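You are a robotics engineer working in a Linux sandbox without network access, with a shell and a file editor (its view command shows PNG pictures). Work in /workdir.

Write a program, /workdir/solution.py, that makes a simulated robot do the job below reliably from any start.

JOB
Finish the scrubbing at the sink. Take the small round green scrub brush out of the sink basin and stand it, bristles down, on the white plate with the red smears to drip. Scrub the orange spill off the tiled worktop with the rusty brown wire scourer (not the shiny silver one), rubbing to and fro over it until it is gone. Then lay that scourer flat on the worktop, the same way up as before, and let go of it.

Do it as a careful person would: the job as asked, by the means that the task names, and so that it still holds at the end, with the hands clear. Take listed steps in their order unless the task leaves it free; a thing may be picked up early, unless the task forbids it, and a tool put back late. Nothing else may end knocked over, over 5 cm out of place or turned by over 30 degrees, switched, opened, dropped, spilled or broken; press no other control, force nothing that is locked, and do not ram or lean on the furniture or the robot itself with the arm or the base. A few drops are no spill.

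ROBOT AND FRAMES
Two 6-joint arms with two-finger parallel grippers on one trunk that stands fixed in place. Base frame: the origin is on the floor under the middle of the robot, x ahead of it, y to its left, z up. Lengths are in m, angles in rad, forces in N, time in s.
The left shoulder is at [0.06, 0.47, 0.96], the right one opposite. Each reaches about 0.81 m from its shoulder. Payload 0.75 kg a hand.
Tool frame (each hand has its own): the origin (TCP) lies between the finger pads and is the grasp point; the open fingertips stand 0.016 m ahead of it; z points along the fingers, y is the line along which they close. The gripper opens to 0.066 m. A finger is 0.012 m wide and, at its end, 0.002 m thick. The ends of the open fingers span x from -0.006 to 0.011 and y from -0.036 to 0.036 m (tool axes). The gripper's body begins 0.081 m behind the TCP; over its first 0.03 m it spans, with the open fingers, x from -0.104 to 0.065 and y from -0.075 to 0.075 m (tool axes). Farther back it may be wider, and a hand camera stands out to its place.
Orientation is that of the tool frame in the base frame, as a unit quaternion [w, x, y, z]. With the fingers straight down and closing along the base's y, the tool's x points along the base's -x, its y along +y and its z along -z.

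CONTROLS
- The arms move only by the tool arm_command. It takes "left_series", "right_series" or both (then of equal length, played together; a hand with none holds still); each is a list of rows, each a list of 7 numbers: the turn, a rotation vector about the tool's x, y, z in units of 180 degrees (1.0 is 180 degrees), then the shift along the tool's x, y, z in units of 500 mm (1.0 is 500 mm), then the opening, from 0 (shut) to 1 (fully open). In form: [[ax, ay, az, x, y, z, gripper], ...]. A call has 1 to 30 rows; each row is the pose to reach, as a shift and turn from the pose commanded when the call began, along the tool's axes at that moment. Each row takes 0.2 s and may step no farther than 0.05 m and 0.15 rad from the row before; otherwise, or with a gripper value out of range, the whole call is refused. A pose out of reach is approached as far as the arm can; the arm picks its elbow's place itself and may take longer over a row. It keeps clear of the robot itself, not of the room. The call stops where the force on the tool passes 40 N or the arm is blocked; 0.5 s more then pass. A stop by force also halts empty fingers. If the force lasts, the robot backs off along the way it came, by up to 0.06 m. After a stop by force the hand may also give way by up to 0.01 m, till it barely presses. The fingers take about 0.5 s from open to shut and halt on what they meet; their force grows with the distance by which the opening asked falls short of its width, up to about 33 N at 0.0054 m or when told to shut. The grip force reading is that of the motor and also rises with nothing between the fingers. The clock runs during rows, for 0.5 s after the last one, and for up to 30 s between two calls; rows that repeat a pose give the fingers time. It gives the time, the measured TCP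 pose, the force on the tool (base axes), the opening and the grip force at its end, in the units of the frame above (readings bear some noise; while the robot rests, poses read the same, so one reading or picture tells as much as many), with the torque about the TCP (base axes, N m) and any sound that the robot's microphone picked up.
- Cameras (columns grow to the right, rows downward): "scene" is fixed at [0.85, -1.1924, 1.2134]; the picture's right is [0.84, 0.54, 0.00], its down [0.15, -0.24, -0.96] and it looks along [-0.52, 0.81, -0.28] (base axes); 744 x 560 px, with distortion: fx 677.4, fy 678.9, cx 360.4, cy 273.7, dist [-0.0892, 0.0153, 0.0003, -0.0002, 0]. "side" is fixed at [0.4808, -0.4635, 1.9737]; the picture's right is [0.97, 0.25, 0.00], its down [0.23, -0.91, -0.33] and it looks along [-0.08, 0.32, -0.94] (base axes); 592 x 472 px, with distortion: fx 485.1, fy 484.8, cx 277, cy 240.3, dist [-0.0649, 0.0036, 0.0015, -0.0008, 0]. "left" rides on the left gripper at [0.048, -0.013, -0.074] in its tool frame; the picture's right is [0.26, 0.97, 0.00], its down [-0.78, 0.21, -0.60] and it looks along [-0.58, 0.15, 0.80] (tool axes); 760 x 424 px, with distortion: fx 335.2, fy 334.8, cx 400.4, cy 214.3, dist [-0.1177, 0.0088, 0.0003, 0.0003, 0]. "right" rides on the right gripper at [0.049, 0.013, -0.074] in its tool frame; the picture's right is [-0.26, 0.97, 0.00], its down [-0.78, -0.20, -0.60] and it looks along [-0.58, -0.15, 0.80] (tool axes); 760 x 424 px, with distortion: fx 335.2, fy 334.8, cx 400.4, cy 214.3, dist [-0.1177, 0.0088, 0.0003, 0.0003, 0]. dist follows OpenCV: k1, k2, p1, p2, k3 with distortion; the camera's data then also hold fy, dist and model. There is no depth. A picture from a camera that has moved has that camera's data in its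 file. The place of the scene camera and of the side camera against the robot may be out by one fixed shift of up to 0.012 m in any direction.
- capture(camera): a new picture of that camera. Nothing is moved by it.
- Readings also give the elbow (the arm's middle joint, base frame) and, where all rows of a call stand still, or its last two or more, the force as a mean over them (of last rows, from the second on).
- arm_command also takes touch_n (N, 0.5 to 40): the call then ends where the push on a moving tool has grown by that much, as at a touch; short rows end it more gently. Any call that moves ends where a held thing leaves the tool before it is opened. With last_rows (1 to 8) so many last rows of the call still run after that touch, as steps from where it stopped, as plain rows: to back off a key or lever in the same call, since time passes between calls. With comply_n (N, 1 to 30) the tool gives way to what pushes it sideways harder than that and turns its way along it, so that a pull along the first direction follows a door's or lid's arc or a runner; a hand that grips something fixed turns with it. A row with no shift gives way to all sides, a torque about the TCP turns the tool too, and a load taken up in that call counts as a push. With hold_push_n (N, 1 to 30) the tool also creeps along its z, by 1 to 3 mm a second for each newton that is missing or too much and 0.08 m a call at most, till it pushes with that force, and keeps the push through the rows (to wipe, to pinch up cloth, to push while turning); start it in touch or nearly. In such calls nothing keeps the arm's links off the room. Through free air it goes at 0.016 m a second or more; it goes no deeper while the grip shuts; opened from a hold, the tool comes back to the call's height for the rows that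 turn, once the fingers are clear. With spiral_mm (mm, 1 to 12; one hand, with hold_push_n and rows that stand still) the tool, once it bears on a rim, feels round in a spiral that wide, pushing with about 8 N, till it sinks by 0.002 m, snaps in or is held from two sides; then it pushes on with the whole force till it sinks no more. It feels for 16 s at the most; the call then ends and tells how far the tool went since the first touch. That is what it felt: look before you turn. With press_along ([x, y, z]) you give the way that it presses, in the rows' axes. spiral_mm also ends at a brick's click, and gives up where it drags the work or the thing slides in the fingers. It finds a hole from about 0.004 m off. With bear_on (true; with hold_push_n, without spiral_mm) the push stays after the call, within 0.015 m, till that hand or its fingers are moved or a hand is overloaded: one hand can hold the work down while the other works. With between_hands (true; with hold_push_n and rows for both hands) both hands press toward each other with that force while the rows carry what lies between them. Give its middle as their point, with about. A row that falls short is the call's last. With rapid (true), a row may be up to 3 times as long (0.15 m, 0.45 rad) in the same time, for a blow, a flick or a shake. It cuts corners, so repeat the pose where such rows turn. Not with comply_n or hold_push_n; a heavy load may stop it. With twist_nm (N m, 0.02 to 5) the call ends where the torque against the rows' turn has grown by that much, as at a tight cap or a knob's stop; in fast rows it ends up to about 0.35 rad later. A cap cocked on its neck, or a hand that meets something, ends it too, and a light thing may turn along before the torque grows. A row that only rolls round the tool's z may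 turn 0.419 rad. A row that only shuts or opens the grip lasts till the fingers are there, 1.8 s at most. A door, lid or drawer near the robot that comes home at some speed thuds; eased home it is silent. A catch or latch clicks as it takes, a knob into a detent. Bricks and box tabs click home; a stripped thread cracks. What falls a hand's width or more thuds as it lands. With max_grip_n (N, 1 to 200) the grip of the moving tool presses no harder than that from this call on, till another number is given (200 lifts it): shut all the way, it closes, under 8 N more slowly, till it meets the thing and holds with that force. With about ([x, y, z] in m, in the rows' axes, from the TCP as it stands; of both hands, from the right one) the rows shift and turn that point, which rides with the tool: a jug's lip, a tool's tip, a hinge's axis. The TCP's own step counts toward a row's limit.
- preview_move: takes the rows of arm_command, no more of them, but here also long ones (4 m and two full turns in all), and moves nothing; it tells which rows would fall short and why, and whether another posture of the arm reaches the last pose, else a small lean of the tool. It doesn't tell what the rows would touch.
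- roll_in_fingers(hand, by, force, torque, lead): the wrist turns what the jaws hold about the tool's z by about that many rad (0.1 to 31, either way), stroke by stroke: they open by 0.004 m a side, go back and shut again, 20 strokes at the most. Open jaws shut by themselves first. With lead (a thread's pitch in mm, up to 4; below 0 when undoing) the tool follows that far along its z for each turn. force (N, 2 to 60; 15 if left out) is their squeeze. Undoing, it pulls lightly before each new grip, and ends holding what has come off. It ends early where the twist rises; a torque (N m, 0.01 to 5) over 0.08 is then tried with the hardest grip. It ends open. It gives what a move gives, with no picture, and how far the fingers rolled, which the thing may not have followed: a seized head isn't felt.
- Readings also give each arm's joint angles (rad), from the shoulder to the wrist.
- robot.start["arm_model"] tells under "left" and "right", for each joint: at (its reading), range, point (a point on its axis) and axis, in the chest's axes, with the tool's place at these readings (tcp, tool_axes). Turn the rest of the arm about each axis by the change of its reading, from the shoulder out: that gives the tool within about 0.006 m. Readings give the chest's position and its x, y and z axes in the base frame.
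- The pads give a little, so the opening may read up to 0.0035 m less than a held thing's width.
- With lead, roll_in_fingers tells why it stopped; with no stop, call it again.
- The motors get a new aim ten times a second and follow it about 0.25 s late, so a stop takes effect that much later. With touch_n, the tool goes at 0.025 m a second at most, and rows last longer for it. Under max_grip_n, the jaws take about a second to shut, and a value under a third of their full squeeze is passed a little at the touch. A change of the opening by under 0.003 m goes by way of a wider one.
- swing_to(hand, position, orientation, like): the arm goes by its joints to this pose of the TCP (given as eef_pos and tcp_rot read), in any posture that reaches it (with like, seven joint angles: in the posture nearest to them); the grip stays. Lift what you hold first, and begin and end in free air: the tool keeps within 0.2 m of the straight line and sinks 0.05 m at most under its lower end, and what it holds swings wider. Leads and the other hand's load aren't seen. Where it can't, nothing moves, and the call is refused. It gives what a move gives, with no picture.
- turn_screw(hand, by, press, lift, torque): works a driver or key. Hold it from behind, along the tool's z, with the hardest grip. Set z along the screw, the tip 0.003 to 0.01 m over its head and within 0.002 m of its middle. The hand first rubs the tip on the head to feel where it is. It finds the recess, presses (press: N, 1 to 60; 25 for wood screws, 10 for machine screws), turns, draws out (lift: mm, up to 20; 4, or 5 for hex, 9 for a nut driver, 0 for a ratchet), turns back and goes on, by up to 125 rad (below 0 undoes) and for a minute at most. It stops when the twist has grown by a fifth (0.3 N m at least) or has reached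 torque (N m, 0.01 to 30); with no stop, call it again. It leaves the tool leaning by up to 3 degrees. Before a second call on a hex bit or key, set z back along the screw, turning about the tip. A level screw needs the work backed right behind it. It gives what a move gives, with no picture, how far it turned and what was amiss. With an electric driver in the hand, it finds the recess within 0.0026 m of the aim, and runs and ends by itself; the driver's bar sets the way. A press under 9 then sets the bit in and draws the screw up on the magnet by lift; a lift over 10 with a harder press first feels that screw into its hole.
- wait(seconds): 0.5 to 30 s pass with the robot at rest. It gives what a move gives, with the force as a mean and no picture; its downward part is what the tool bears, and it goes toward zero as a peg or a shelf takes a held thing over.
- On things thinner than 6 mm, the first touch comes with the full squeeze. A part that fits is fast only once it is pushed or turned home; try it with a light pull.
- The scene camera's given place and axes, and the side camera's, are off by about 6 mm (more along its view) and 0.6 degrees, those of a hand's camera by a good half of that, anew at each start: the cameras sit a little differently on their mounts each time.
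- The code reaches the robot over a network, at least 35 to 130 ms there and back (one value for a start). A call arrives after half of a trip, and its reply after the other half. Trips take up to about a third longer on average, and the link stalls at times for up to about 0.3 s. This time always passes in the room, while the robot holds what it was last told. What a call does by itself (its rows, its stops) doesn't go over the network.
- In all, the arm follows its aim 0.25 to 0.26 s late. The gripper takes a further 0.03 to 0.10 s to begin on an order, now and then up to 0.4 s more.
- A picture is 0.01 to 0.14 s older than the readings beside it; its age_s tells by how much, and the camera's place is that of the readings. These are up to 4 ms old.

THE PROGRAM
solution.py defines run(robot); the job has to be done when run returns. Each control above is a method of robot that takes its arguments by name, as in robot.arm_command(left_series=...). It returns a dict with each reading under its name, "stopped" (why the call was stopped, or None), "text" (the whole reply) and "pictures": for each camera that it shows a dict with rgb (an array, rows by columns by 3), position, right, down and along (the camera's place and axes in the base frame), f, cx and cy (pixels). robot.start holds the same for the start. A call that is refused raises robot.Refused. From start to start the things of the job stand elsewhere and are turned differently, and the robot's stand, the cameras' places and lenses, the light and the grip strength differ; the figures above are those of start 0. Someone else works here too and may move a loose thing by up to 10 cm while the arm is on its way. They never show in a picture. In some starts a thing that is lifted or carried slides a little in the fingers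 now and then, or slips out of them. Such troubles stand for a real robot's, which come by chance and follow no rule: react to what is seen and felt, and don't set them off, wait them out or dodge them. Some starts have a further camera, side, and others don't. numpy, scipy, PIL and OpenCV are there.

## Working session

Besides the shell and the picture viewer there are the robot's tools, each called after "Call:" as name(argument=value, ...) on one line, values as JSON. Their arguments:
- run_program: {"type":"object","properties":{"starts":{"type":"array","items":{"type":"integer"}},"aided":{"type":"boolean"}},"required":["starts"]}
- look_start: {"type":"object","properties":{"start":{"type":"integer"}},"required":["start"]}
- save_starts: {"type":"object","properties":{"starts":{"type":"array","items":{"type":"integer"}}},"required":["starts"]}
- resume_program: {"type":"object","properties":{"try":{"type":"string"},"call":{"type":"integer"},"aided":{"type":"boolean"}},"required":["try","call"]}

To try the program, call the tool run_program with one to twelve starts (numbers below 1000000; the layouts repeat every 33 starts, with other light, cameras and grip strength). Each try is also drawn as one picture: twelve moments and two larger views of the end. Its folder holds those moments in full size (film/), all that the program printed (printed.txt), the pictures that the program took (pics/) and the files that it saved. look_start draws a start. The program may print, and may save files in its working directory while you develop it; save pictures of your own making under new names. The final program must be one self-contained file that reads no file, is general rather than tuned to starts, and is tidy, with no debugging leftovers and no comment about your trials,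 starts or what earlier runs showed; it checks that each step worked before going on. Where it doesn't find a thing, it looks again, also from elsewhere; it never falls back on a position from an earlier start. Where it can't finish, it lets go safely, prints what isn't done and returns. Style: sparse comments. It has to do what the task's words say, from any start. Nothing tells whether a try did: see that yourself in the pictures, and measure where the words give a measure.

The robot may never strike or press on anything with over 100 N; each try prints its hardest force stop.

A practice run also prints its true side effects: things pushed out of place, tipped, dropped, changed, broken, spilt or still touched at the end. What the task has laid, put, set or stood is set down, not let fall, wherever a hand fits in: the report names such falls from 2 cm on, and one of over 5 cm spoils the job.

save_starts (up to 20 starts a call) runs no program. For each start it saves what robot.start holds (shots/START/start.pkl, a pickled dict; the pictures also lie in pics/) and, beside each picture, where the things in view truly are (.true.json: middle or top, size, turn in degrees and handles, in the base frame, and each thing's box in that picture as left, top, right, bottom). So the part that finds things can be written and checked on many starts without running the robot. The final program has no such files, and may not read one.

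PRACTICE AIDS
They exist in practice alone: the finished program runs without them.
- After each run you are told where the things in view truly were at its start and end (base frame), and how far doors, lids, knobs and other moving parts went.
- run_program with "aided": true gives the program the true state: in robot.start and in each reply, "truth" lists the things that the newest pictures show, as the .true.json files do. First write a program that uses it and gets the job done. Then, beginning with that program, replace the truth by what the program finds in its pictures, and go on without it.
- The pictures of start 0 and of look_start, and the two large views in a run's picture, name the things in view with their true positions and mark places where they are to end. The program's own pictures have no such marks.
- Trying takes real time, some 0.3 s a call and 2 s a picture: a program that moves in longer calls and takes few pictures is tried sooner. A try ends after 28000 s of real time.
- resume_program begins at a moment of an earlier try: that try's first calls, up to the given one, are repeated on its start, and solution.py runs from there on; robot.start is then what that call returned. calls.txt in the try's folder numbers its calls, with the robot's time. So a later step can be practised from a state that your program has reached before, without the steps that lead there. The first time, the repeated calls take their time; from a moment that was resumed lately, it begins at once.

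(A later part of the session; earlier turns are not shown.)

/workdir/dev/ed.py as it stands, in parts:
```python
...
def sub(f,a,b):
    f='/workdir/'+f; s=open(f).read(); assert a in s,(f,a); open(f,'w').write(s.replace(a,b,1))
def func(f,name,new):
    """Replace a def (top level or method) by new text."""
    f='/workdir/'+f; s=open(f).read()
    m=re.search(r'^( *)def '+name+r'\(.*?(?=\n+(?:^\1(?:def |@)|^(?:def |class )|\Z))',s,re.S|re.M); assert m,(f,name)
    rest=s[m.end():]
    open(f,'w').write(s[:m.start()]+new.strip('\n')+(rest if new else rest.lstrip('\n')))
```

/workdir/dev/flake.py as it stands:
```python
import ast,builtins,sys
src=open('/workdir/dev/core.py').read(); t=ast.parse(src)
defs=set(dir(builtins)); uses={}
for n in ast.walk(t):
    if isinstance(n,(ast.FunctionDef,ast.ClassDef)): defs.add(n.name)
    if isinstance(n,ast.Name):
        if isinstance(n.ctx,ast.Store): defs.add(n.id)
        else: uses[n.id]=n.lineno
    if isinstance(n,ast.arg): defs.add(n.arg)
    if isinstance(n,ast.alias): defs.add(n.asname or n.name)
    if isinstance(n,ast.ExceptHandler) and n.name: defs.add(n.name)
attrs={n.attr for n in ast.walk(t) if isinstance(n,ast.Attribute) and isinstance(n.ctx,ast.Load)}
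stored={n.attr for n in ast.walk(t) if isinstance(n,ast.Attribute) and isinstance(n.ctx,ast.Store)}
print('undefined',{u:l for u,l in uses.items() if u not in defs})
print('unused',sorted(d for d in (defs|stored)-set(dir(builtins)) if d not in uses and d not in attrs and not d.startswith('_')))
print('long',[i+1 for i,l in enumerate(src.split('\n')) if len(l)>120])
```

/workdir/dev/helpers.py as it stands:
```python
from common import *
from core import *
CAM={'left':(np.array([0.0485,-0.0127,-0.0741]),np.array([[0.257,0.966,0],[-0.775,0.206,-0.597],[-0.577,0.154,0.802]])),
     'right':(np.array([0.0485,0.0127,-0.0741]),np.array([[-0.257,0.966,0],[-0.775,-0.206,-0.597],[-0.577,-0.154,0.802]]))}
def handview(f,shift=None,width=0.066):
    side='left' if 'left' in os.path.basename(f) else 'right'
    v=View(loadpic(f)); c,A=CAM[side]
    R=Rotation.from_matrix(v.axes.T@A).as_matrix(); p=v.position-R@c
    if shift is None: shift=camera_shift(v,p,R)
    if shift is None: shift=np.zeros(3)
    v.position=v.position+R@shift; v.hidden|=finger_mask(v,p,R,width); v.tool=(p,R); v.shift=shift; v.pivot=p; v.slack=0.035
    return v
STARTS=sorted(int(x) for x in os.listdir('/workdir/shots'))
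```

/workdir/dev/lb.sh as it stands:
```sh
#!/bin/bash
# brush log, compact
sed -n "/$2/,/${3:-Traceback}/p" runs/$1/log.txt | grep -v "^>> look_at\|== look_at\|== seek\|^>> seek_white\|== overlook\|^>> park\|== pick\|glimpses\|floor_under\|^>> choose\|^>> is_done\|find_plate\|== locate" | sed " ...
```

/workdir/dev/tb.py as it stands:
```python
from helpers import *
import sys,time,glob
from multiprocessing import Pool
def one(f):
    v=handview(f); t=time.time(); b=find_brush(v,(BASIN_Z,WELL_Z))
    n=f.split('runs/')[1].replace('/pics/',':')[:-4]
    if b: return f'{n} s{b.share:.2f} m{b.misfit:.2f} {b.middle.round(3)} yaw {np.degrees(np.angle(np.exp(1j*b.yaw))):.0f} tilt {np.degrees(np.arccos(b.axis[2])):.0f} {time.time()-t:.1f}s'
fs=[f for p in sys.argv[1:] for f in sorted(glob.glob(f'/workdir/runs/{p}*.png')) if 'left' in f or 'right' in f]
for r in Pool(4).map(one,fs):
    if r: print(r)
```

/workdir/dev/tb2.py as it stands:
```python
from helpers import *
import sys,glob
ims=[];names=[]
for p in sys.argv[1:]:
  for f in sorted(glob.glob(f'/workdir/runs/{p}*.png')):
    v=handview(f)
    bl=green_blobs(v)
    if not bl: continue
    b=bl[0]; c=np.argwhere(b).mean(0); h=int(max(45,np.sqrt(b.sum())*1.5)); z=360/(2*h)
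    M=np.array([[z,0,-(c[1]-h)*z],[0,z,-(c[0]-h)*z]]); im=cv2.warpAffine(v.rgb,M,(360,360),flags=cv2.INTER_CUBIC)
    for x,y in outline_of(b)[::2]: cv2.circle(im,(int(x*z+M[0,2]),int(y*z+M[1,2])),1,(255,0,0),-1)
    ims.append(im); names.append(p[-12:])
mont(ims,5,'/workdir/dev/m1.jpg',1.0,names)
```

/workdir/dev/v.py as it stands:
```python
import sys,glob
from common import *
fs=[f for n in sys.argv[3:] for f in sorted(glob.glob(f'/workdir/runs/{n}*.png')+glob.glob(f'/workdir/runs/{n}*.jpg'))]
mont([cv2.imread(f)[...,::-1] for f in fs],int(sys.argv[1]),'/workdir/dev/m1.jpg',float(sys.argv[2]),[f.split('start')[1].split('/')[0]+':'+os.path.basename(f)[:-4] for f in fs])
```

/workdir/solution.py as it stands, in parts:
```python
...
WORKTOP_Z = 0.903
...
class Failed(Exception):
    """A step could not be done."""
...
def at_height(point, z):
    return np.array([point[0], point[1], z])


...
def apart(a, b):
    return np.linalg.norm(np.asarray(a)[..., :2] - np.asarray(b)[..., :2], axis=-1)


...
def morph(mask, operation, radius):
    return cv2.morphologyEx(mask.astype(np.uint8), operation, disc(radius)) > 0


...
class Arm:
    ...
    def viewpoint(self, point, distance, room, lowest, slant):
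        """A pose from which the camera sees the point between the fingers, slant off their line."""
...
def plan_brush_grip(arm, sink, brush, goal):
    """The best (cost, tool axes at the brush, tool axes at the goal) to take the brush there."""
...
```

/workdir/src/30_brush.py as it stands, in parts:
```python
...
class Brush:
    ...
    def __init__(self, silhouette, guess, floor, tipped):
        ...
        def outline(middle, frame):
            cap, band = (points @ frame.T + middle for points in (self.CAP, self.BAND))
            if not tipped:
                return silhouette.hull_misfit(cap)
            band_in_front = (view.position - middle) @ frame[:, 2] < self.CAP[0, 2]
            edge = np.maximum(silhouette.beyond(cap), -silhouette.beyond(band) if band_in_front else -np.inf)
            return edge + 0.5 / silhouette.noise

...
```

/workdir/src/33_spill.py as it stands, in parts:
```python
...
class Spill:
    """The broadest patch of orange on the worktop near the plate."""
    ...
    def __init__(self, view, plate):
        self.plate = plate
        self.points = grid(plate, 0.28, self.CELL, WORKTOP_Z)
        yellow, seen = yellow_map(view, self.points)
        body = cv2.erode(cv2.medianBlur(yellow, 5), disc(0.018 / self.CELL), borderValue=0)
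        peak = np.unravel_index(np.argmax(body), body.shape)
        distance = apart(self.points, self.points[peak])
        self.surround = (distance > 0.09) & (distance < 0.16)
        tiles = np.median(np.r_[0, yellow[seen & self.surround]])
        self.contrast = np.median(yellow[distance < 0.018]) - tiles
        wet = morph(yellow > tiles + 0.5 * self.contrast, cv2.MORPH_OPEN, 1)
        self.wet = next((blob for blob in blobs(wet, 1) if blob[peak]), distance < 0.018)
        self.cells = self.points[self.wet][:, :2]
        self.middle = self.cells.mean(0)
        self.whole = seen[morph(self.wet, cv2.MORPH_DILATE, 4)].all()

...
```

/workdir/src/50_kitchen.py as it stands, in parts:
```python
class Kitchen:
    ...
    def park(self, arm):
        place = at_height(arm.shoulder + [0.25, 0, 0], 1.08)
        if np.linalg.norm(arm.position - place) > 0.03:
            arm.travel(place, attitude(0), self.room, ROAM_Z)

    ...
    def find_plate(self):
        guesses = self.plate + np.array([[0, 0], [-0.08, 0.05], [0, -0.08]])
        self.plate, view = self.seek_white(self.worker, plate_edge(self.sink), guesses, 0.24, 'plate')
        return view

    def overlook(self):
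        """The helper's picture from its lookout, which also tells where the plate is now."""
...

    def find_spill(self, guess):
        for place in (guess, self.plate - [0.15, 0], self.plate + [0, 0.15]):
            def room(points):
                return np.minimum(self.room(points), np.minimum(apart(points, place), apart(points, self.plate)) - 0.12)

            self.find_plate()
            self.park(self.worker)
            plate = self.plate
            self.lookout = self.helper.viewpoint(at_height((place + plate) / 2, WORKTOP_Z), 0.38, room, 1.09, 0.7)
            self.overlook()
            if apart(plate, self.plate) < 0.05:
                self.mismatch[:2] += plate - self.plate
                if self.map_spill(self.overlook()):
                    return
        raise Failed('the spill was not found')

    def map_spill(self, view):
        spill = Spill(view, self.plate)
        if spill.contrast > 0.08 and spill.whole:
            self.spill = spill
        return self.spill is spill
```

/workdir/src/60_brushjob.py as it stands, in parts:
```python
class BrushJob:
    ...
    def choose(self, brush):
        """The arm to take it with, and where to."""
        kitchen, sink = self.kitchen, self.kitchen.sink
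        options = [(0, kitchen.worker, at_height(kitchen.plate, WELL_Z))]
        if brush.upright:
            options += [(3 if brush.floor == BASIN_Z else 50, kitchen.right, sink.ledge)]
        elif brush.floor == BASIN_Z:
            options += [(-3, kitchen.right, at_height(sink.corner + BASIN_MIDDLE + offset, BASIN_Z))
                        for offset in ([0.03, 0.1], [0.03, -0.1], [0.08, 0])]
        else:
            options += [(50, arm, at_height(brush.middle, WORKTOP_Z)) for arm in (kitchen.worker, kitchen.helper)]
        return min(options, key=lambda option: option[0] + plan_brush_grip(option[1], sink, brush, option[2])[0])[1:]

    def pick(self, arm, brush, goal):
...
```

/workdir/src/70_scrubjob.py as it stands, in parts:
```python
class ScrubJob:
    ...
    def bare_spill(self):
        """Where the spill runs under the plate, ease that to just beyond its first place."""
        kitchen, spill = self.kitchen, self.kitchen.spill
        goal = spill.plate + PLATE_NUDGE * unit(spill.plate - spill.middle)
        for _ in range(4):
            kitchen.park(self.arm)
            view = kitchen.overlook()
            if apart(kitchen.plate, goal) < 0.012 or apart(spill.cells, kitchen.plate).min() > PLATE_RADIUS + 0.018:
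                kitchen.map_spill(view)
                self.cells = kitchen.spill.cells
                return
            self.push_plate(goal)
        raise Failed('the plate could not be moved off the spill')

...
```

Call:
run_program(starts=[32,15,8,3], aided=true)

```text
start 32: the program ran to its end; ended at 240 s after 190 calls; force stops 0; side effects: brush tipped; picture: runs/031_start32/film.png
truly, at the start (base frame, m): palm scrub brush middle [0.649, -0.415, 0.723], turned 32.0 degrees; side plate middle [0.55, -0.08, 0.913], turned -90.0 degrees; worn rusty scourer middle [0.393, 0.157, 0.92], turned 139.0 degrees; tiled worktop top [0.62, 0.57, 0.903], turned -90.0 degrees; top drawer middle [0.552, 0.12, 0.767], slid to 0.0 (shut 0.0, open 0.64); cereal bowl middle [0.6, 0.3, 0.937], turned -90.0 degrees; dish brush middle [0.685, 0.075, 0.923], turned -86.0 degrees
truly, at the end (base frame, m): palm scrub brush middle [0.547, -0.123, 0.938], turned 93.0 degrees; side plate middle [0.55, -0.08, 0.913], turned -90.0 degrees; worn rusty scourer middle [0.393, 0.157, 0.92], turned 139.0 degrees; rubber sink stopper middle [0.37, 0.55, 0.917], turned -90.0 degrees; dish brush middle [0.685, 0.075, 0.923], turned -86.0 degrees; sponge middle [0.4, 0.75, 0.919]; steel scourer middle [0.78, -0.03, 0.92], turned -90.0 degrees; cereal bowl middle [0.6, 0.3, 0.937], turned -90.0 degrees; top drawer middle [0.552, 0.12, 0.767], slid to 0.0 (shut 0.0, open 0.64); cream cleanser flip lid middle [0.89, -0.05, 1.113], turned to -0.0 degrees (shut 0.0, open 150.0); cream cleanser middle [0.89, -0.05, 1.006], turned -80.0 degrees
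truly, parts that move: top drawer slides from 0 (shut) to 640 (open) mm: 0 at the start, 0 to 0 on the way, 0 at the end; cream cleanser flip lid turns from 0 (shut) to 150 (open) degrees: -0 at the start, -0 to -0 on the way, -0 at the end; tap spout turns from 0 (shut) to 55 (open) degrees: 0 at the start, 0 to 0 on the way, 0 at the end; temperature knob turns from 0 (shut) to 80 (open) degrees: -0 at the start, -0 to -0 on the way, -0 at the end; tap lever turns from 0 (shut) to 28 (open) degrees: 0 at the start, 0 to 0 on the way, 0 at the end; soap pump slides from 0 (shut) to 13 (open) mm: -0 at the start, -0 to -0 on the way, -0 at the end; left sink cupboard door turns from 0 (shut) to 88 (open) degrees: 0 at the start, 0 to 0 on the way, 0 at the end; right sink cupboard door turns from 0 (shut) to 108 (open) degrees: 0 at the start, 0 to 0 on the way, 0 at the end
Trying again: the brush is no longer where it was.
Trying again: the brush is no longer where it was.
Trying again: the brush is no longer where it was.
Trying again: the brush is no longer where it was.
Trying again: the brush is no longer where it was.
Trying again: the brush is no longer where it was.
Trying again: the brush is no longer where it was.
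Trying again: the brush is no longer where it was.
Trying again: the brush is no longer where it was.
Trying again: the brush is no longer where it was.

real 531 s; failures: ['the brush is no longer where it was', 'the brush would not stand on the plate']

start 15: the program ran to its end; ended at 136 s after 83 calls; force stops 0; side effects: brush tipped; brush was dropped, not set down; palm scrub brush was let fall 5 cm into its place; picture: runs/031_start15/film.png
truly, at the start (base frame, m): palm scrub brush middle [0.598, -0.141, 0.723], turned 63.0 degrees; side plate middle [0.6, 0.17, 0.913], turned -90.0 degrees; worn rusty scourer middle [0.613, 0.335, 0.92], turned -151.0 degrees; tiled worktop top [0.67, 0.82, 0.903], turned -90.0 degrees
truly, at the end (base frame, m): palm scrub brush middle [0.681, -0.321, 0.706], turned -153.0 degrees; side plate middle [0.6, 0.17, 0.913], turned -90.0 degrees; worn rusty scourer middle [0.613, 0.335, 0.92], turned -151.0 degrees; mesh sink strainer middle [0.683, -0.32, 0.683], turned -90.0 degrees; tap spout middle [0.81, -0.3, 1.256], turned to 0.0 degrees (shut 0.0, open 55.0); temperature knob middle [0.92, -0.363, 1.018], turned to -0.0 degrees (shut 0.0, open 80.0); tap lever middle [0.925, -0.373, 1.05], turned to 0.0 degrees (shut 0.0, open 28.0); soap pump middle [0.916, -0.505, 0.961], slid to -0.0 (shut 0.0, open 0.013); dispenser neck middle [0.92, -0.507, 0.942], turned to 0.0 degrees (shut 0.0, open 60.0)
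truly, parts that move: top drawer slides from 0 (shut) to 640 (open) mm: 0 at the start, 0 to 0 on the way, 0 at the end; cream cleanser flip lid turns from 0 (shut) to 150 (open) degrees: -0 at the start, -0 to -0 on the way, -0 at the end; tap spout turns from 0 (shut) to 55 (open) degrees: 0 at the start, 0 to 0 on the way, 0 at the end; temperature knob turns from 0 (shut) to 80 (open) degrees: -0 at the start, -0 to -0 on the way, -0 at the end; tap lever turns from 0 (shut) to 28 (open) degrees: 0 at the start, 0 to 0 on the way, 0 at the end; soap pump slides from 0 (shut) to 13 (open) mm: -0 at the start, -0 to -0 on the way, -0 at the end; dispenser neck turns from 0 (shut) to 60 (open) degrees: 0 at the start, 0 to 0 on the way, 0 at the end
Trying again: the brush is out of reach.
Trying again: the brush is out of reach.
Trying again: the brush is out of reach.
Trying again: the brush is out of reach.
Trying again: the brush is out of reach.
Trying again: the brush is out of reach.
Trying again: the brush is out of reach.
Trying again: the brush is out of reach.
Trying again: the brush is out of reach.
Trying again: the brush is out of reach.

real 213 s; failures: ['the brush is out of reach', 'the brush would not stand on the plate']

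start 8: the program ran to its end; ended at 174 s after 106 calls; force stops 0; side effects: none; picture: runs/031_start8/film.png
truly, at the start (base frame, m): palm scrub brush middle [0.63, -0.262, 0.723], turned -42.0 degrees; side plate middle [0.55, 0.12, 0.913], turned -90.0 degrees; worn rusty scourer middle [0.325, 0.275, 0.92], turned 93.0 degrees; tiled worktop top [0.62, 0.77, 0.903], turned -90.0 degrees; dish brush middle [0.685, 0.275, 0.923], turned -86.0 degrees
truly, at the end (base frame, m): palm scrub brush middle [0.747, -0.223, 0.723], turned 133.0 degrees; side plate middle [0.55, 0.12, 0.913], turned -90.0 degrees; worn rusty scourer middle [0.325, 0.275, 0.92], turned 93.0 degrees; tiled worktop top [0.62, 0.77, 0.903], turned -90.0 degrees; mesh sink strainer middle [0.633, -0.369, 0.683], turned -90.0 degrees; tap spout middle [0.76, -0.35, 1.256], turned to 0.0 degrees (shut 0.0, open 55.0); cereal bowl middle [0.6, 0.5, 0.937], turned -90.0 degrees; soap pump middle [0.866, -0.555, 0.961], slid to -0.0 (shut 0.0, open 0.013); rubber sink stopper middle [0.37, 0.75, 0.917], turned -90.0 degrees; dispenser neck middle [0.87, -0.557, 0.942], turned to 0.0 degrees (shut 0.0, open 60.0)
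truly, parts that move: top drawer slides from 0 (shut) to 640 (open) mm: 0 at the start, 0 to 0 on the way, 0 at the end; cream cleanser flip lid turns from 0 (shut) to 150 (open) degrees: -0 at the start, -0 to -0 on the way, -0 at the end; tap spout turns from 0 (shut) to 55 (open) degrees: 0 at the start, 0 to 0 on the way, 0 at the end; temperature knob turns from 0 (shut) to 80 (open) degrees: -0 at the start, -0 to -0 on the way, -0 at the end; dispenser neck turns from 0 (shut) to 60 (open) degrees: 0 at the start, 0 to 0 on the way, 0 at the end; soap pump slides from 0 (shut) to 13 (open) mm: -0 at the start, -0 to -0 on the way, -0 at the end
Trying again: the brush is out of reach.
Trying again: the brush is out of reach.
Trying again: the brush is out of reach.
Trying again: the brush is out of reach.
Trying again: the brush is out of reach.
Trying again: the brush is out of reach.
Trying again: the brush is out of reach.
Trying again: the brush is out of reach.
Trying again: the brush is out of reach.

real 309 s; failures: ['the brush is out of reach', 'the brush would not stand on the plate']

start 3: the program ran to its end; ended at 48 s after 29 calls; force stops 0; side effects: none; picture: runs/031_start3/film.png
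truly, at the start (base frame, m): palm scrub brush middle [0.558, -0.39, 0.723], turned -127.0 degrees; side plate middle [0.55, -0.08, 0.913], turned -90.0 degrees; worn rusty scourer middle [0.45, 0.159, 0.92], turned -36.0 degrees; top drawer middle [0.552, 0.12, 0.767], slid to 0.0 (shut 0.0, open 0.64); cereal bowl middle [0.6, 0.3, 0.937], turned -90.0 degrees; dish brush middle [0.685, 0.075, 0.923], turned -86.0 degrees
truly, at the end (base frame, m): palm scrub brush middle [0.558, -0.39, 0.723], turned -127.0 degrees; side plate middle [0.55, -0.08, 0.913], turned -90.0 degrees; worn rusty scourer middle [0.45, 0.159, 0.92], turned -36.0 degrees; cereal bowl middle [0.6, 0.3, 0.937], turned -90.0 degrees; top drawer middle [0.552, 0.12, 0.767], slid to 0.0 (shut 0.0, open 0.64); dish brush middle [0.685, 0.075, 0.923], turned -86.0 degrees
truly, parts that move: top drawer slides from 0 (shut) to 640 (open) mm: 0 at the start, 0 to 0 on the way, 0 at the end; cream cleanser flip lid turns from 0 (shut) to 150 (open) degrees: -0 at the start, -0 to -0 on the way, -0 at the end

real 81 s; failures: ['the spill was not found']
```

```bash
cd /workdir; echo == 32; dev/lb.sh 031_start32 '>> TRIAL 0' | grep -v "^>> put\|^>> do\|overlook\|^>> carry" | sed -n '2,8p' | cut -c1-330; dev/lb.sh 031_start32 '>> TRIAL 1' | sed -n '4,12p'; echo == 8; dev/lb.sh 031_start8 '>> TRIAL' | head -24| grep -v "^>> put\|^>> do"; echo == 3; grep "locate\|spill" runs/031_start3/log.txt | head -20
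```

```text
== 32
>> TRIAL 0
>> seek () | side B[.498 -.6 .723] 21.0 0) | scene B[.498 -.6 .723] 21.0 0) 
r n22 [.4783 -.5293 1.0054] <y-38 t-17 l-0> Fz -5.4 w .066 .0 | right B[.498 -.6 .723] 21.0 0) fb {[.4979 -.5973 .7221] m.1503 s1} plan (2.442 <y24 t-30 l0> <y174 t-30 l0>) plan (2.442 <y24 t-30 l0> <y29 t-30 l0>)
 == choose (right [.552 -.0842 .908])
>> pick right [.552 -.0842 .908] plan (2.442 <y24 t-30 l0> <y174 t-30 l0>)
r n18 [.5254 -.5875 .8054] <y24 t-30 l0> Fz 2.0 w .066 .0 | right B[.498 -.6 .723] 21.0 0) fb {[.4957 -.5989 .7205] m.3304 s1} | right B[.498 -.6 .723] 21.0 0) fb {[.495 -.5985 .7207] m.4669 s1} | right B[.498 -.6 .723] 
r n1 [.494 -.601 .7125] <y24 t-30 l-0> Fz 6.2 w .0528 32.7 {'then': .0} 
>> seek () | side B[.547 -.123 .938] 93.0 92) 
r n16 [.4548 -.1445 1.0682] <y38 t11 l-1> Fz -11.7 w .066 .2 | right B[.547 -.123 .938] 93.0 92) fb {[.5502 -.1283 .9357] axis=[-.9976 .0328 -.0604] m.4721 s1} plan (7.182 <y-0 t20 l0> <y-81 t-45 l2>) plan (7.182 <y-0 t2
 == choose (right [.5532 -.0844 .908])
>> pick right [.5532 -.0844 .908] plan (7.182 <y-0 t20 l0> <y-81 t-45 l2>)
r n7 [.5052 -.1328 1.0096] <y0 t20 l-1> Fz -6.7 w .066 .0 | right B[.547 -.123 .938] 93.0 92) fb {[.5501 -.1295 .9326] axis=[-.9985 .0445 -.0334] m.7509 s1} | right B[.547 -.123 .938] 93.0 92) fb None
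!! pick the brush is no longer where it was
>> put right
r n6 [.51 -.1313 1.0401] <y0 t19 l-0> Fz -8.6 w .066 .1 
>> seek ([.5502 -.1283 .936])
== 8

>> TRIAL 0
>> seek () | side B[.564 -.221 .726] 8.0 92) 
r n13 [.4863 -.2443 .991] <y25 t-6 l-1> Fz 6.5 w .066 .0 | right B[.598 -.216 .725] 8.0 92) fb {[.6009 -.2231 .7057] axis=[.1164 -.9932 .0025] m.5709 s1} plan (inf None None) plan (7.658 <y95 t20 l0> <y-109 t-41 l-2>) pl
 == choose (right [.6623 -.2572 .696])
>> pick right [.6623 -.2572 .696] plan (7.658 <y95 t20 l0> <y-109 t-41 l-2>)
r n20 [.5999 -.2661 .7833] <y95 t19 l1> Fz 3.4 w .066 .0 | right B[.598 -.216 .725] 8.0 92) fb {[.5952 -.2131 .7201] axis=[.0655 -.9976 -.0228] m.4007 s1} | right B[.598 -.216 .725] 8.0 92) fb {[.5955 -.2139 .7199] axis=
r n1 [.5975 -.2105 .7193] <y94 t20 l-0> Fz 4.6 w .0591 33.0 {'then': .0} 
>> carry right [.6623 -.2572 .696] <y-109 t-41 l-2>
r n44 [.6576 -.2598 .7756] <y-109 t-41 l-2> Fz 4.6 w .0591 33.3 
r n2 [.6615 -.2594 .7491] <y-109 t-41 l-2> Fz 7.7 w .0591 33.0 
r n3 [.6619 -.2593 .7366] <y-109 t-41 l-2> Fz 7.5 w .0591 33.1 
r n2 [.6613 -.2589 .7304] <y-109 t-41 l-3> Fz 8.4 w .0591 32.9 
r n1 [.6616 -.2587 .7268] <y-109 t-41 l-2> Fz 8.5 w .0591 33.3 
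r n1 [.6617 -.2586 .7245] <y-109 t-41 l-2> Fz 8.3 w .0591 32.8 
r n1 [.6638 -.258 .724] <y-109 t-41 l-2> Fz 3.8 w .0591 32.7 
r n1 [.664 -.2577 .7241] <y-110 t-42 l-2> Fz 4.2 w .0591 33.4 out of reach
r n6 [.6477 -.2999 .7673] <y-109 t-41 l-2> Fz -10.0 w .066 .1 
>> seek ([.6615 -.2594 .724])
r n34 [.5269 -.2676 1.0004] <y20 t-0 l-1> Fz -7.3 w .066 .0 | right B[.661 -.274 .723] 133.0 0) fb {[.6613 -.2762 .7226] m.162 s1}
 == is_done False plan (inf None None) plan (1.068 <y-37 t20 l5> <y48 t20 l5>)
 == choose (right [.4263 -.0652 .915])
== 3
   == locate ([0.3897, -0.221], 0.9032)
   == locate ([0.3885, -0.2217], 0.9839)
   == locate ([0.5591, -0.0689], 0.5167)
   == spill [0.4121, -0.1091] contrast 0.39 1355 False
>> find_spill [0.4121, -0.1091]
   == locate ([0.5508, -0.0771], 0.65)
   == locate ([0.5468, -0.0844], 0.5667)
   == locate ([0.5508, -0.0767], 0.5667)
>> map_spill View
   == spill [0.3929, -0.0803] contrast 0.37 3034 False
   == map_spill False
   == locate ([0.5523, -0.0793], 0.75)
   == locate ([0.5495, -0.073], 0.4167)
   == locate ([0.5536, -0.0798], 0.5)
>> map_spill View
   == spill [0.3953, -0.0846] contrast 0.36 2986 False
   == map_spill False
   == locate ([0.5561, -0.0712], 0.4333)
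   == locate ([0.5533, -0.0749], 0.5833)
   == locate ([0.5521, -0.0738], 0.5833)
```

```bash
cd /workdir; dev/lb.sh 031_start8 '>> TRIAL' | sed -n '25,36p' | cut -c1-260; cd dev; python3 tb2.py '031_start32/pics/09[0-9]_right' '031_start32/pics/10[0-2]_right'; cp m1.jpg m2.jpg; python3 v.py 3 0.8 031_start3/pics/0[1-3][0-9]_left
```

```text
>> pick right [.4263 -.0652 .915] plan (1.068 <y-37 t20 l5> <y48 t20 l5>)
r n17 [.6196 -.2579 .7951] <y-37 t20 l4> Fz 3.7 w .066 .1 | right B[.707 -.246 .723] 133.0 0) fb {[.7082 -.2458 .7234] m.153 s.6806} plan (5.135 <y-1 t35 l5> <y49 t35 l5>)
r n21 [.6488 -.2488 .7878] <y-1 t35 l5> Fz 5.2 w .066 .0 | right B[.747 -.223 .723] 133.0 0) fb {[.7475 -.2185 .7221] m.1188 s.75} plan (inf None None)
!! pick the brush is out of reach
>> put right
r n6 [.6089 -.2547 .8365] <y-1 t35 l4> Fz -6.8 w .066 .1 
>> seek ([.6613 -.2762 .724])
r n12 [.5285 -.2818 .9998] <y18 t0 l-1> Fz -8.8 w .066 .1 | right B[.747 -.223 .723] 133.0 0) fb {[.7474 -.2266 .7163] m.1846 s1}
 == is_done False plan (inf None None) plan (inf None None)
 == choose (left [.5532 .1222 .908])
>> pick left [.5532 .1222 .908]
r n11 [.3079 -.4694 1.0823] <y0 t2 l-1> Fz 6.4 w .066 .0 plan (inf None None)
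```

View /workdir/dev/m1.jpg

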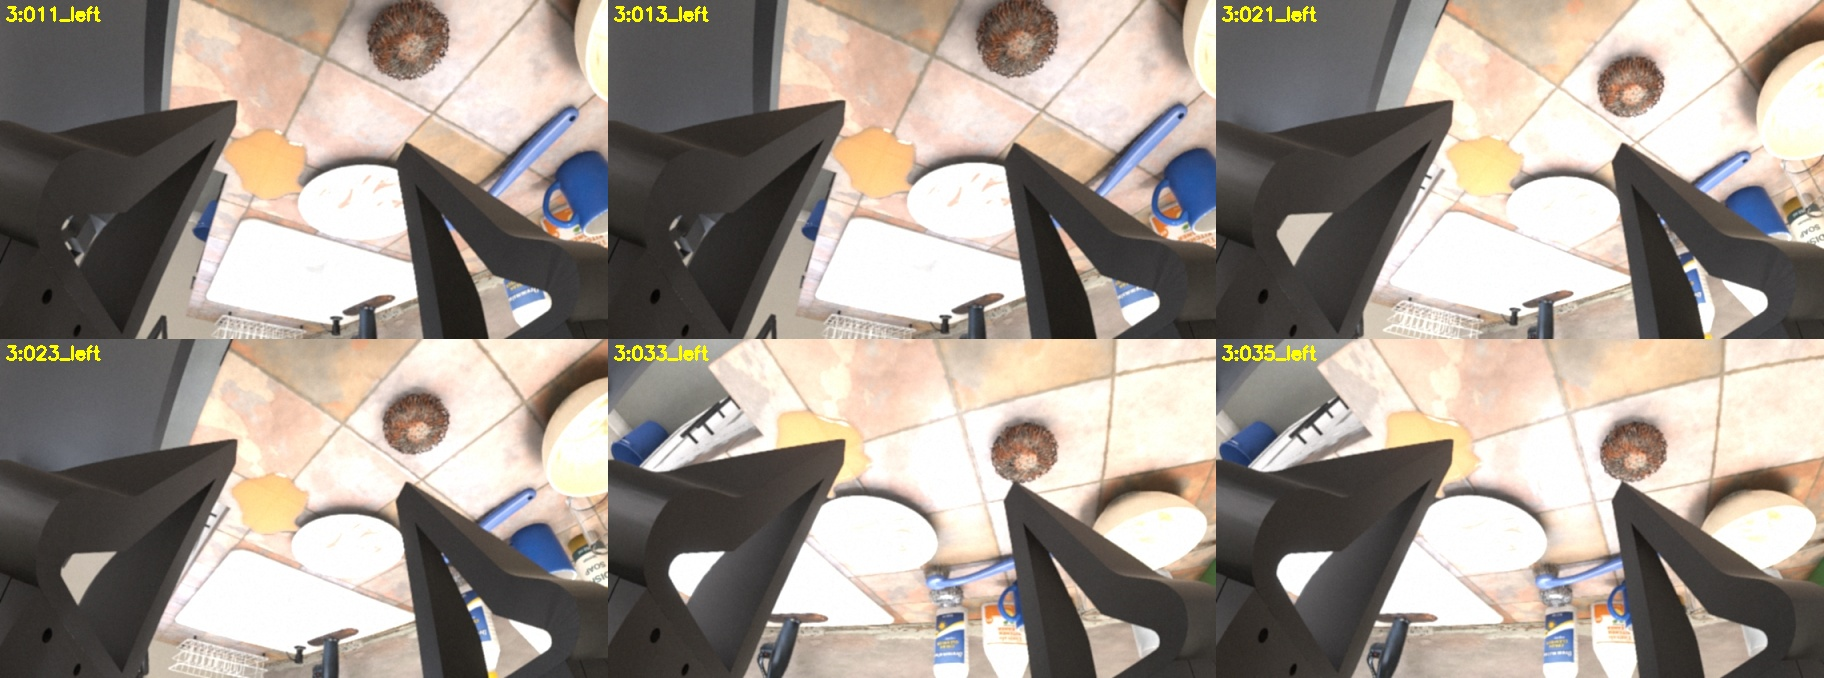

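View /workdir/dev/m2.jpg

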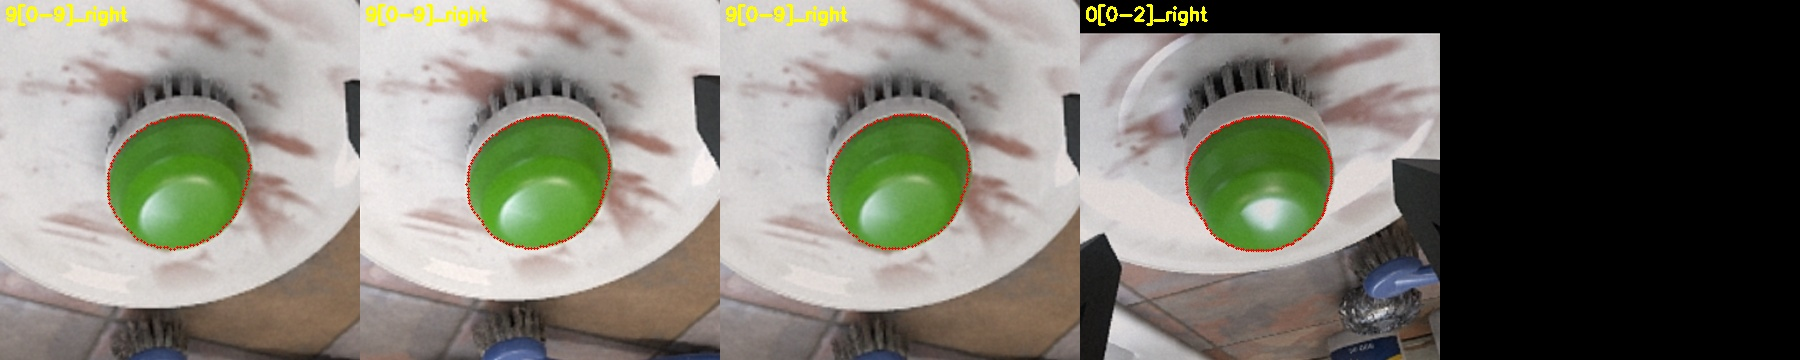

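```bash
cd /workdir/dev; PYTHONPATH=. python3 - <<'P'
from ed import *
f='src/50_kitchen.py'
func(f,'find_spill','''    def find_spill(self, guess):
        def room(points):
            return np.minimum(self.room(points), np.minimum(apart(points, guess), apart(points, plate)) - 0.12)

        for distance, beside in zip((0.38, 0.42, 0.46, 0.46), ([-0.15, 0], [0, 0.15], [0.15, 0], [0, 0])):
            self.find_plate()
            self.park(self.worker)
            plate = self.plate
            between = at_height(0.65 * guess + 0.35 * plate, WORKTOP_Z)
            self.lookout = self.helper.viewpoint(between, distance, room, 1.09, 0.7)
            self.overlook()
            if apart(plate, self.plate) < 0.05:
                self.mismatch[:2] += plate - self.plate
                self.spill = Spill(self.overlook(), self.plate)
                if self.spill.found and self.spill.whole:
                    return
                guess = self.spill.middle if self.spill.found else plate + beside
        raise Failed('the spill was not found')
''')
func(f,'map_spill','')
sub('src/33_spill.py','        self.whole = seen[morph(self.wet, cv2.MORPH_DILATE, 4)].all()','        self.found = self.contrast > 0.08\n        self.whole = seen[morph(self.wet, cv2.MORPH_DILATE, 2)].all()')
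sub('src/70_scrubjob.py','''                kitchen.map_spill(view)
''','''                bare = Spill(view, kitchen.plate)
                kitchen.spill = bare if bare.whole and apart(bare.middle, spill.middle) < 0.03 else spill
''')
sub('src/30_brush.py','return edge + 0.5 / silhouette.noise','return 0.7 * (edge + 0.5 / silhouette.noise)')
sub('src/60_brushjob.py','''        return min(options, key=lambda option: option[0] + plan_brush_grip(option[1], sink, brush, option[2])[0])[1:]
''','''        costs = [penalty + plan_brush_grip(arm, sink, brush, goal)[0] for penalty, arm, goal in options]
        if np.isinf(min(costs)):
            raise Failed('the brush is out of reach')
        return options[np.argmin(costs)][1:]
''')
P
cd /workdir; dev/build.sh dev/dbg.py; python3 dev/flake.py; cd dev; python3 tb.py 031_start32/pics/1[12] | head; grep -n "def map_spill" ../solution.py
```

```text
undefined {}
unused []
long [407, 1189, 1324, 1402]
031_start32:121_right s1.00 m0.38 [ 0.542 -0.122  0.933] yaw -93 tilt 91 0.5s
031_start32:124_right s1.00 m0.61 [ 0.546 -0.126  0.931] yaw -93 tilt 89 0.5s
031_start32:128_right s1.00 m0.79 [ 0.548 -0.127  0.932] yaw -93 tilt 86 0.3s
```

Call:
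run_program(starts=[101,102,104,105,106,107,109,110], aided=true)

```text
start 101: the program ran to its end; ended at 244 s after 160 calls; force stops 0; side effects: none; picture: runs/032_start101/film.png
truly, at the start (base frame, m): palm scrub brush middle [0.7, -0.432, 0.723], turned 153.0 degrees; side plate middle [0.55, -0.08, 0.913], turned -90.0 degrees; worn rusty scourer middle [0.373, 0.2, 0.92], turned -106.0 degrees; tiled worktop top [0.62, 0.57, 0.903], turned -90.0 degrees; top drawer middle [0.552, 0.12, 0.767], slid to 0.0 (shut 0.0, open 0.64); cereal bowl middle [0.6, 0.3, 0.937], turned -90.0 degrees; dish brush middle [0.685, 0.075, 0.923], turned -86.0 degrees
truly, at the end (base frame, m): palm scrub brush middle [0.581, -0.059, 0.936], turned -130.0 degrees; side plate middle [0.578, -0.069, 0.913], turned -80.0 degrees; worn rusty scourer middle [0.338, 0.03, 0.921]; rubber sink stopper middle [0.37, 0.55, 0.917], turned -90.0 degrees; sponge middle [0.4, 0.75, 0.919], turned -90.0 degrees; cereal bowl middle [0.6, 0.3, 0.937], turned -90.0 degrees
truly, parts that move: top drawer slides from 0 (shut) to 640 (open) mm: 0 at the start, 0 to 0 on the way, 0 at the end; cream cleanser flip lid turns from 0 (shut) to 150 (open) degrees: -0 at the start, -0 to -0 on the way, -0 at the end; tap spout turns from 0 (shut) to 55 (open) degrees: 0 at the start, 0 to 0 on the way, 0 at the end; temperature knob turns from 0 (shut) to 80 (open) degrees: -0 at the start, -0 to -0 on the way, -0 at the end; tap lever turns from 0 (shut) to 28 (open) degrees: 0 at the start, 0 to 0 on the way, 0 at the end; dispenser neck turns from 0 (shut) to 60 (open) degrees: 0 at the start, 0 to 0 on the way, 0 at the end; soap pump slides from 0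 (shut) to 13 (open) mm: -0 at the start, -0 to -0 on the way, -0 at the end; spray bottle trigger turns from 0 (shut) to 20 (open) degrees: -0 at the start, -0 to -0 on the way, -0 at the end
real 604 s; failures: []

start 102: the program ran to its end; ended at 240 s after 169 calls; force stops 0; side effects: none; picture: runs/032_start102/film.png
truly, at the start (base frame, m): palm scrub brush middle [0.558, -0.39, 0.723], turned -127.0 degrees; side plate middle [0.55, -0.08, 0.913], turned -90.0 degrees; worn rusty scourer middle [0.45, 0.159, 0.92], turned -36.0 degrees; top drawer middle [0.552, 0.12, 0.767], slid to 0.0 (shut 0.0, open 0.64); cereal bowl middle [0.6, 0.3, 0.937], turned -90.0 degrees; dish brush middle [0.685, 0.075, 0.923], turned -86.0 degrees
truly, at the end (base frame, m): palm scrub brush middle [0.588, -0.064, 0.936], turned -139.0 degrees; side plate middle [0.59, -0.073, 0.913], turned -72.0 degrees; worn rusty scourer middle [0.343, 0.029, 0.921]; rubber sink stopper middle [0.37, 0.55, 0.917], turned -90.0 degrees; sponge middle [0.4, 0.75, 0.919], turned -90.0 degrees; cereal bowl middle [0.6, 0.3, 0.937], turned -90.0 degrees
truly, parts that move: top drawer slides from 0 (shut) to 640 (open) mm: 0 at the start, 0 to 0 on the way, 0 at the end; cream cleanser flip lid turns from 0 (shut) to 150 (open) degrees: -0 at the start, -0 to -0 on the way, -0 at the end; tap spout turns from 0 (shut) to 55 (open) degrees: 0 at the start, 0 to 0 on the way, 0 at the end; temperature knob turns from 0 (shut) to 80 (open) degrees: -0 at the start, -0 to -0 on the way, -0 at the end; left sink cupboard door turns from 0 (shut) to 88 (open) degrees: 0 at the start, 0 to 0 on the way, 0 at the end; spray bottle trigger turns from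 0 (shut) to 20 (open) degrees: -0 at the start, -0 to -0 on the way, -0 at the end
real 635 s; failures: []

start 104: the program ran to its end; ended at 259 s after 174 calls; force stops 0; side effects: none; picture: runs/032_start104/film.png
truly, at the start (base frame, m): palm scrub brush middle [0.57, -0.289, 0.723], turned 79.0 degrees; side plate middle [0.6, 0.17, 0.913], turned -90.0 degrees; worn rusty scourer middle [0.404, 0.294, 0.92], turned -165.0 degrees; tiled worktop top [0.67, 0.82, 0.903], turned -90.0 degrees
truly, at the end (base frame, m): palm scrub brush middle [0.628, 0.162, 0.936], turned -24.0 degrees; side plate middle [0.627, 0.166, 0.913], turned -92.0 degrees; worn rusty scourer middle [0.362, 0.183, 0.921]; tiled worktop top [0.67, 0.82, 0.903], turned -90.0 degrees; cereal bowl middle [0.65, 0.55, 0.937], turned -90.0 degrees; rubber sink stopper middle [0.42, 0.8, 0.917], turned -90.0 degrees; top drawer middle [0.602, 0.37, 0.767], slid to 0.0 (shut 0.0, open 0.64)
truly, parts that move: top drawer slides from 0 (shut) to 640 (open) mm: 0 at the start, 0 to 0 on the way, 0 at the end; cream cleanser flip lid turns from 0 (shut) to 150 (open) degrees: -0 at the start, -0 to -0 on the way, -0 at the end; tap spout turns from 0 (shut) to 55 (open) degrees: 0 at the start, 0 to 0 on the way, 0 at the end; tap lever turns from 0 (shut) to 28 (open) degrees: 0 at the start, 0 to 0 on the way, 0 at the end; second drawer slides from 0 (shut) to 640 (open) mm: 0 at the start, 0 to 0 on the way, 0 at the end; spray bottle trigger turns from 0 (shut) to 20 (open) degrees: -0 at the start, -0 to -0 on the way, -0 at the end
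real 642 s; failures: []

start 105: the program ran to its end; ended at 236 s after 156 calls; force stops 1, the hardest at 40 N; side effects: none; picture: runs/032_start105/film.png
truly, at the start (base frame, m): palm scrub brush middle [0.692, -0.435, 0.723], turned -114.0 degrees; side plate middle [0.55, -0.08, 0.913], turned -90.0 degrees; worn rusty scourer middle [0.397, 0.172, 0.92], turned -112.0 degrees; tiled worktop top [0.62, 0.57, 0.903], turned -90.0 degrees; cereal bowl middle [0.6, 0.3, 0.937], turned -90.0 degrees; top drawer middle [0.552, 0.12, 0.767], slid to 0.0 (shut 0.0, open 0.64); dish brush middle [0.685, 0.075, 0.923], turned -86.0 degrees
truly, at the end (base frame, m): palm scrub brush middle [0.585, -0.069, 0.936], turned -136.0 degrees; side plate middle [0.58, -0.074, 0.913], turned -86.0 degrees; worn rusty scourer middle [0.313, 0.052, 0.92]; rubber sink stopper middle [0.37, 0.55, 0.917], turned -90.0 degrees; sponge middle [0.4, 0.75, 0.919], turned -90.0 degrees; cereal bowl middle [0.6, 0.3, 0.937], turned -90.0 degrees
truly, parts that move: top drawer slides from 0 (shut) to 640 (open) mm: 0 at the start, 0 to 0 on the way, 0 at the end; cream cleanser flip lid turns from 0 (shut) to 150 (open) degrees: -0 at the start, -0 to -0 on the way, -0 at the end; tap spout turns from 0 (shut) to 55 (open) degrees: 0 at the start, 0 to 0 on the way, 0 at the end; temperature knob turns from 0 (shut) to 80 (open) degrees: -0 at the start, -0 to -0 on the way, -0 at the end; tap lever turns from 0 (shut) to 28 (open) degrees: 0 at the start, 0 to 0 on the way, 0 at the end; dispenser neck turns from 0 (shut) to 60 (open) degrees: 0 at the start, 0 to 0 on the way, 0 at the end; soap pump slides from 0 (shut) to 13 (open) mm: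 -0 at the start, -0 to -0 on the way, -0 at the end; second drawer slides from 0 (shut) to 640 (open) mm: 0 at the start, 0 to 0 on the way, 0 at the end
real 594 s; failures: []

start 106: the program ran to its end; ended at 219 s after 149 calls; force stops 0; side effects: none; picture: runs/032_start106/film.png
truly, at the start (base frame, m): palm scrub brush middle [0.605, -0.372, 0.723], turned -90.0 degrees; side plate middle [0.55, -0.08, 0.913], turned -90.0 degrees; worn rusty scourer middle [0.437, 0.12, 0.92], turned 115.0 degrees; tiled worktop top [0.62, 0.57, 0.903], turned -90.0 degrees; top drawer middle [0.552, 0.12, 0.767], slid to 0.0 (shut 0.0, open 0.64); cereal bowl middle [0.6, 0.3, 0.937], turned -90.0 degrees; dish brush middle [0.685, 0.075, 0.923], turned -86.0 degrees
truly, at the end (base frame, m): palm scrub brush middle [0.576, -0.075, 0.936], turned -131.0 degrees; side plate middle [0.578, -0.076, 0.913], turned -91.0 degrees; worn rusty scourer middle [0.331, 0.041, 0.921]; tiled worktop top [0.62, 0.57, 0.903], turned -90.0 degrees; rubber sink stopper middle [0.37, 0.55, 0.917], turned -90.0 degrees; cereal bowl middle [0.6, 0.3, 0.937], turned -90.0 degrees
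truly, parts that move: top drawer slides from 0 (shut) to 640 (open) mm: 0 at the start, 0 to 0 on the way, 0 at the end; cream cleanser flip lid turns from 0 (shut) to 150 (open) degrees: -0 at the start, -0 to -0 on the way, -0 at the end; tap spout turns from 0 (shut) to 55 (open) degrees: 0 at the start, 0 to 0 on the way, 0 at the end; temperature knob turns from 0 (shut) to 80 (open) degrees: -0 at the start, -0 to -0 on the way, -0 at the end; tap lever turns from 0 (shut) to 28 (open) degrees: 0 at the start, 0 to 0 on the way, 0 at the end; left sink cupboard door turns from 0 (shut) to 88 (open) degrees: 0 at the start, 0 to 0 on the way, 0 at the end; second drawer slides from 0 (shut) to 640 (open) mm: 0 at the start, 0 to 0 on the way, 0 at the end; spray bottle trigger turns from 0 (shut) to 20 (open) degrees: -0 at the start, -0 to -0 on the way, -0 at the end
real 575 s; failures: []

start 107: the program ran to its end; ended at 270 s after 179 calls; force stops 0; side effects: none; picture: runs/032_start107/film.png
truly, at the start (base frame, m): palm scrub brush middle [0.63, -0.262, 0.723], turned -42.0 degrees; side plate middle [0.55, 0.12, 0.913], turned -90.0 degrees; worn rusty scourer middle [0.325, 0.275, 0.92], turned 93.0 degrees; dish brush middle [0.685, 0.275, 0.923], turned -86.0 degrees; top drawer middle [0.552, 0.32, 0.767], slid to 0.0 (shut 0.0, open 0.64); cereal bowl middle [0.6, 0.5, 0.937], turned -90.0 degrees
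truly, at the end (base frame, m): palm scrub brush middle [0.574, 0.116, 0.936], turned 119.0 degrees; side plate middle [0.573, 0.119, 0.913], turned -94.0 degrees; worn rusty scourer middle [0.325, 0.191, 0.92]; cereal bowl middle [0.6, 0.5, 0.937], turned -90.0 degrees; rubber sink stopper middle [0.37, 0.75, 0.917], turned -90.0 degrees; top drawer middle [0.552, 0.32, 0.767], slid to 0.0 (shut 0.0, open 0.64)
truly, parts that move: top drawer slides from 0 (shut) to 640 (open) mm: 0 at the start, 0 to 0 on the way, 0 at the end; cream cleanser flip lid turns from 0 (shut) to 150 (open) degrees: -0 at the start, -0 to -0 on the way, -0 at the end; tap spout turns from 0 (shut) to 55 (open) degrees: 0 at the start, 0 to 0 on the way, 0 at the end; temperature knob turns from 0 (shut) to 80 (open) degrees: -0 at the start, -0 to -0 on the way, -0 at the end; tap lever turns from 0 (shut) to 28 (open) degrees: 0 at the start, 0 to 0 on the way, 0 at the end; second drawer slides from 0 (shut) to 640 (open) mm: 0 at the start, 0 to 0 on the way, 0 at the end; spray bottle trigger turns from 0 (shut) to 20 (open) degrees: -0 at the start, -0 to -0 on the way, -0 at the end
real 658 s; failures: []

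start 109: the program ran to its end; ended at 485 s after 298 calls; force stops 0; side effects: none; picture: runs/032_start109/film.png
truly, at the start (base frame, m): palm scrub brush middle [0.538, -0.183, 0.723], turned -173.0 degrees; side plate middle [0.55, 0.17, 0.913], turned -90.0 degrees; worn rusty scourer middle [0.447, 0.414, 0.92], turned 7.0 degrees
truly, at the end (base frame, m): palm scrub brush middle [0.573, 0.166, 0.936], turned 152.0 degrees; side plate middle [0.573, 0.167, 0.913], turned -92.0 degrees; worn rusty scourer middle [0.326, 0.192, 0.921]; cereal bowl middle [0.6, 0.55, 0.937], turned -90.0 degrees; rubber sink stopper middle [0.37, 0.8, 0.917], turned -90.0 degrees; top drawer middle [0.552, 0.37, 0.767], slid to 0.0 (shut 0.0, open 0.64); dish brush middle [0.685, 0.325, 0.923], turned -86.0 degrees
truly, parts that move: top drawer slides from 0 (shut) to 640 (open) mm: 0 at the start, 0 to 0 on the way, 0 at the end; cream cleanser flip lid turns from 0 (shut) to 150 (open) degrees: -0 at the start, -0 to -0 on the way, -0 at the end; tap spout turns from 0 (shut) to 55 (open) degrees: 0 at the start, 0 to 0 on the way, 0 at the end; second drawer slides from 0 (shut) to 640 (open) mm: 0 at the start, 0 to 0 on the way, 0 at the end; spray bottle trigger turns from 0 (shut) to 20 (open) degrees: -0 at the start, -0 to -0 on the way, -0 at the end
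real 1387 s; failures: []

start 110: the program ran to its end; ended at 244 s after 174 calls; force stops 0; side effects: old scourer on the floor; old scourer was dropped, not set down; picture: runs/032_start110/film.png
truly, at the start (base frame, m): palm scrub brush middle [0.643, -0.409, 0.723], turned 136.0 degrees; side plate middle [0.55, -0.08, 0.913], turned -90.0 degrees; worn rusty scourer middle [0.355, 0.196, 0.92], turned -148.0 degrees; tiled worktop top [0.62, 0.57, 0.903], turned -90.0 degrees; cereal bowl middle [0.6, 0.3, 0.937], turned -90.0 degrees; top drawer middle [0.552, 0.12, 0.767], slid to 0.0 (shut 0.0, open 0.64); dish brush middle [0.685, 0.075, 0.923], turned -86.0 degrees
truly, at the end (base frame, m): palm scrub brush middle [0.592, -0.042, 0.936], turned 177.0 degrees; side plate middle [0.575, -0.071, 0.913], turned -90.0 degrees; worn rusty scourer middle [-0.173, -0.626, 0.017]; tiled worktop top [0.62, 0.57, 0.903], turned -90.0 degrees; rubber sink stopper middle [0.37, 0.55, 0.917], turned -90.0 degrees; sponge middle [0.4, 0.75, 0.919], turned -90.0 degrees; cereal bowl middle [0.6, 0.3, 0.937], turned -90.0 degrees
truly, parts that move: top drawer slides from 0 (shut) to 640 (open) mm: 0 at the start, 0 to 0 on the way, 0 at the end; cream cleanser flip lid turns from 0 (shut) to 150 (open) degrees: -0 at the start, -0 to -0 on the way, -0 at the end; tap spout turns from 0 (shut) to 55 (open) degrees: 0 at the start, 0 to 0 on the way, 0 at the end; temperature knob turns from 0 (shut) to 80 (open) degrees: -0 at the start, -0 to -0 on the way, -0 at the end; tap lever turns from 0 (shut) to 28 (open) degrees: 0 at the start, 0 to 0 on the way, 0 at the end; left sink cupboard door turns from 0 (shut) to 88 (open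) degrees: 0 at the start, 0 to 0 on the way, 0 at the end; dispenser neck turns from 0 (shut) to 60 (open) degrees: 0 at the start, 0 to 0 on the way, 0 at the end; soap pump slides from 0 (shut) to 13 (open) mm: -0 at the start, -0 to -0 on the way, -0 at the end
Trying again: the right hand lost what it held.
Trying again: the scourer is not in the fingers.
Trying again: the scourer is no longer where it was.
Trying again: the scourer is no longer where it was.
Trying again: the scourer is no longer where it was.
Trying again: neither hand can get behind the thing.
Not done: scrubbing the spill away and laying the scourer flat (some of the spill is left).
real 515 s; failures: ['neither hand can get behind the thing', 'some of the spill is left', 'the right hand lost what it held', 'the scourer is no longer where it was', 'the scourer is not in the fingers']
```

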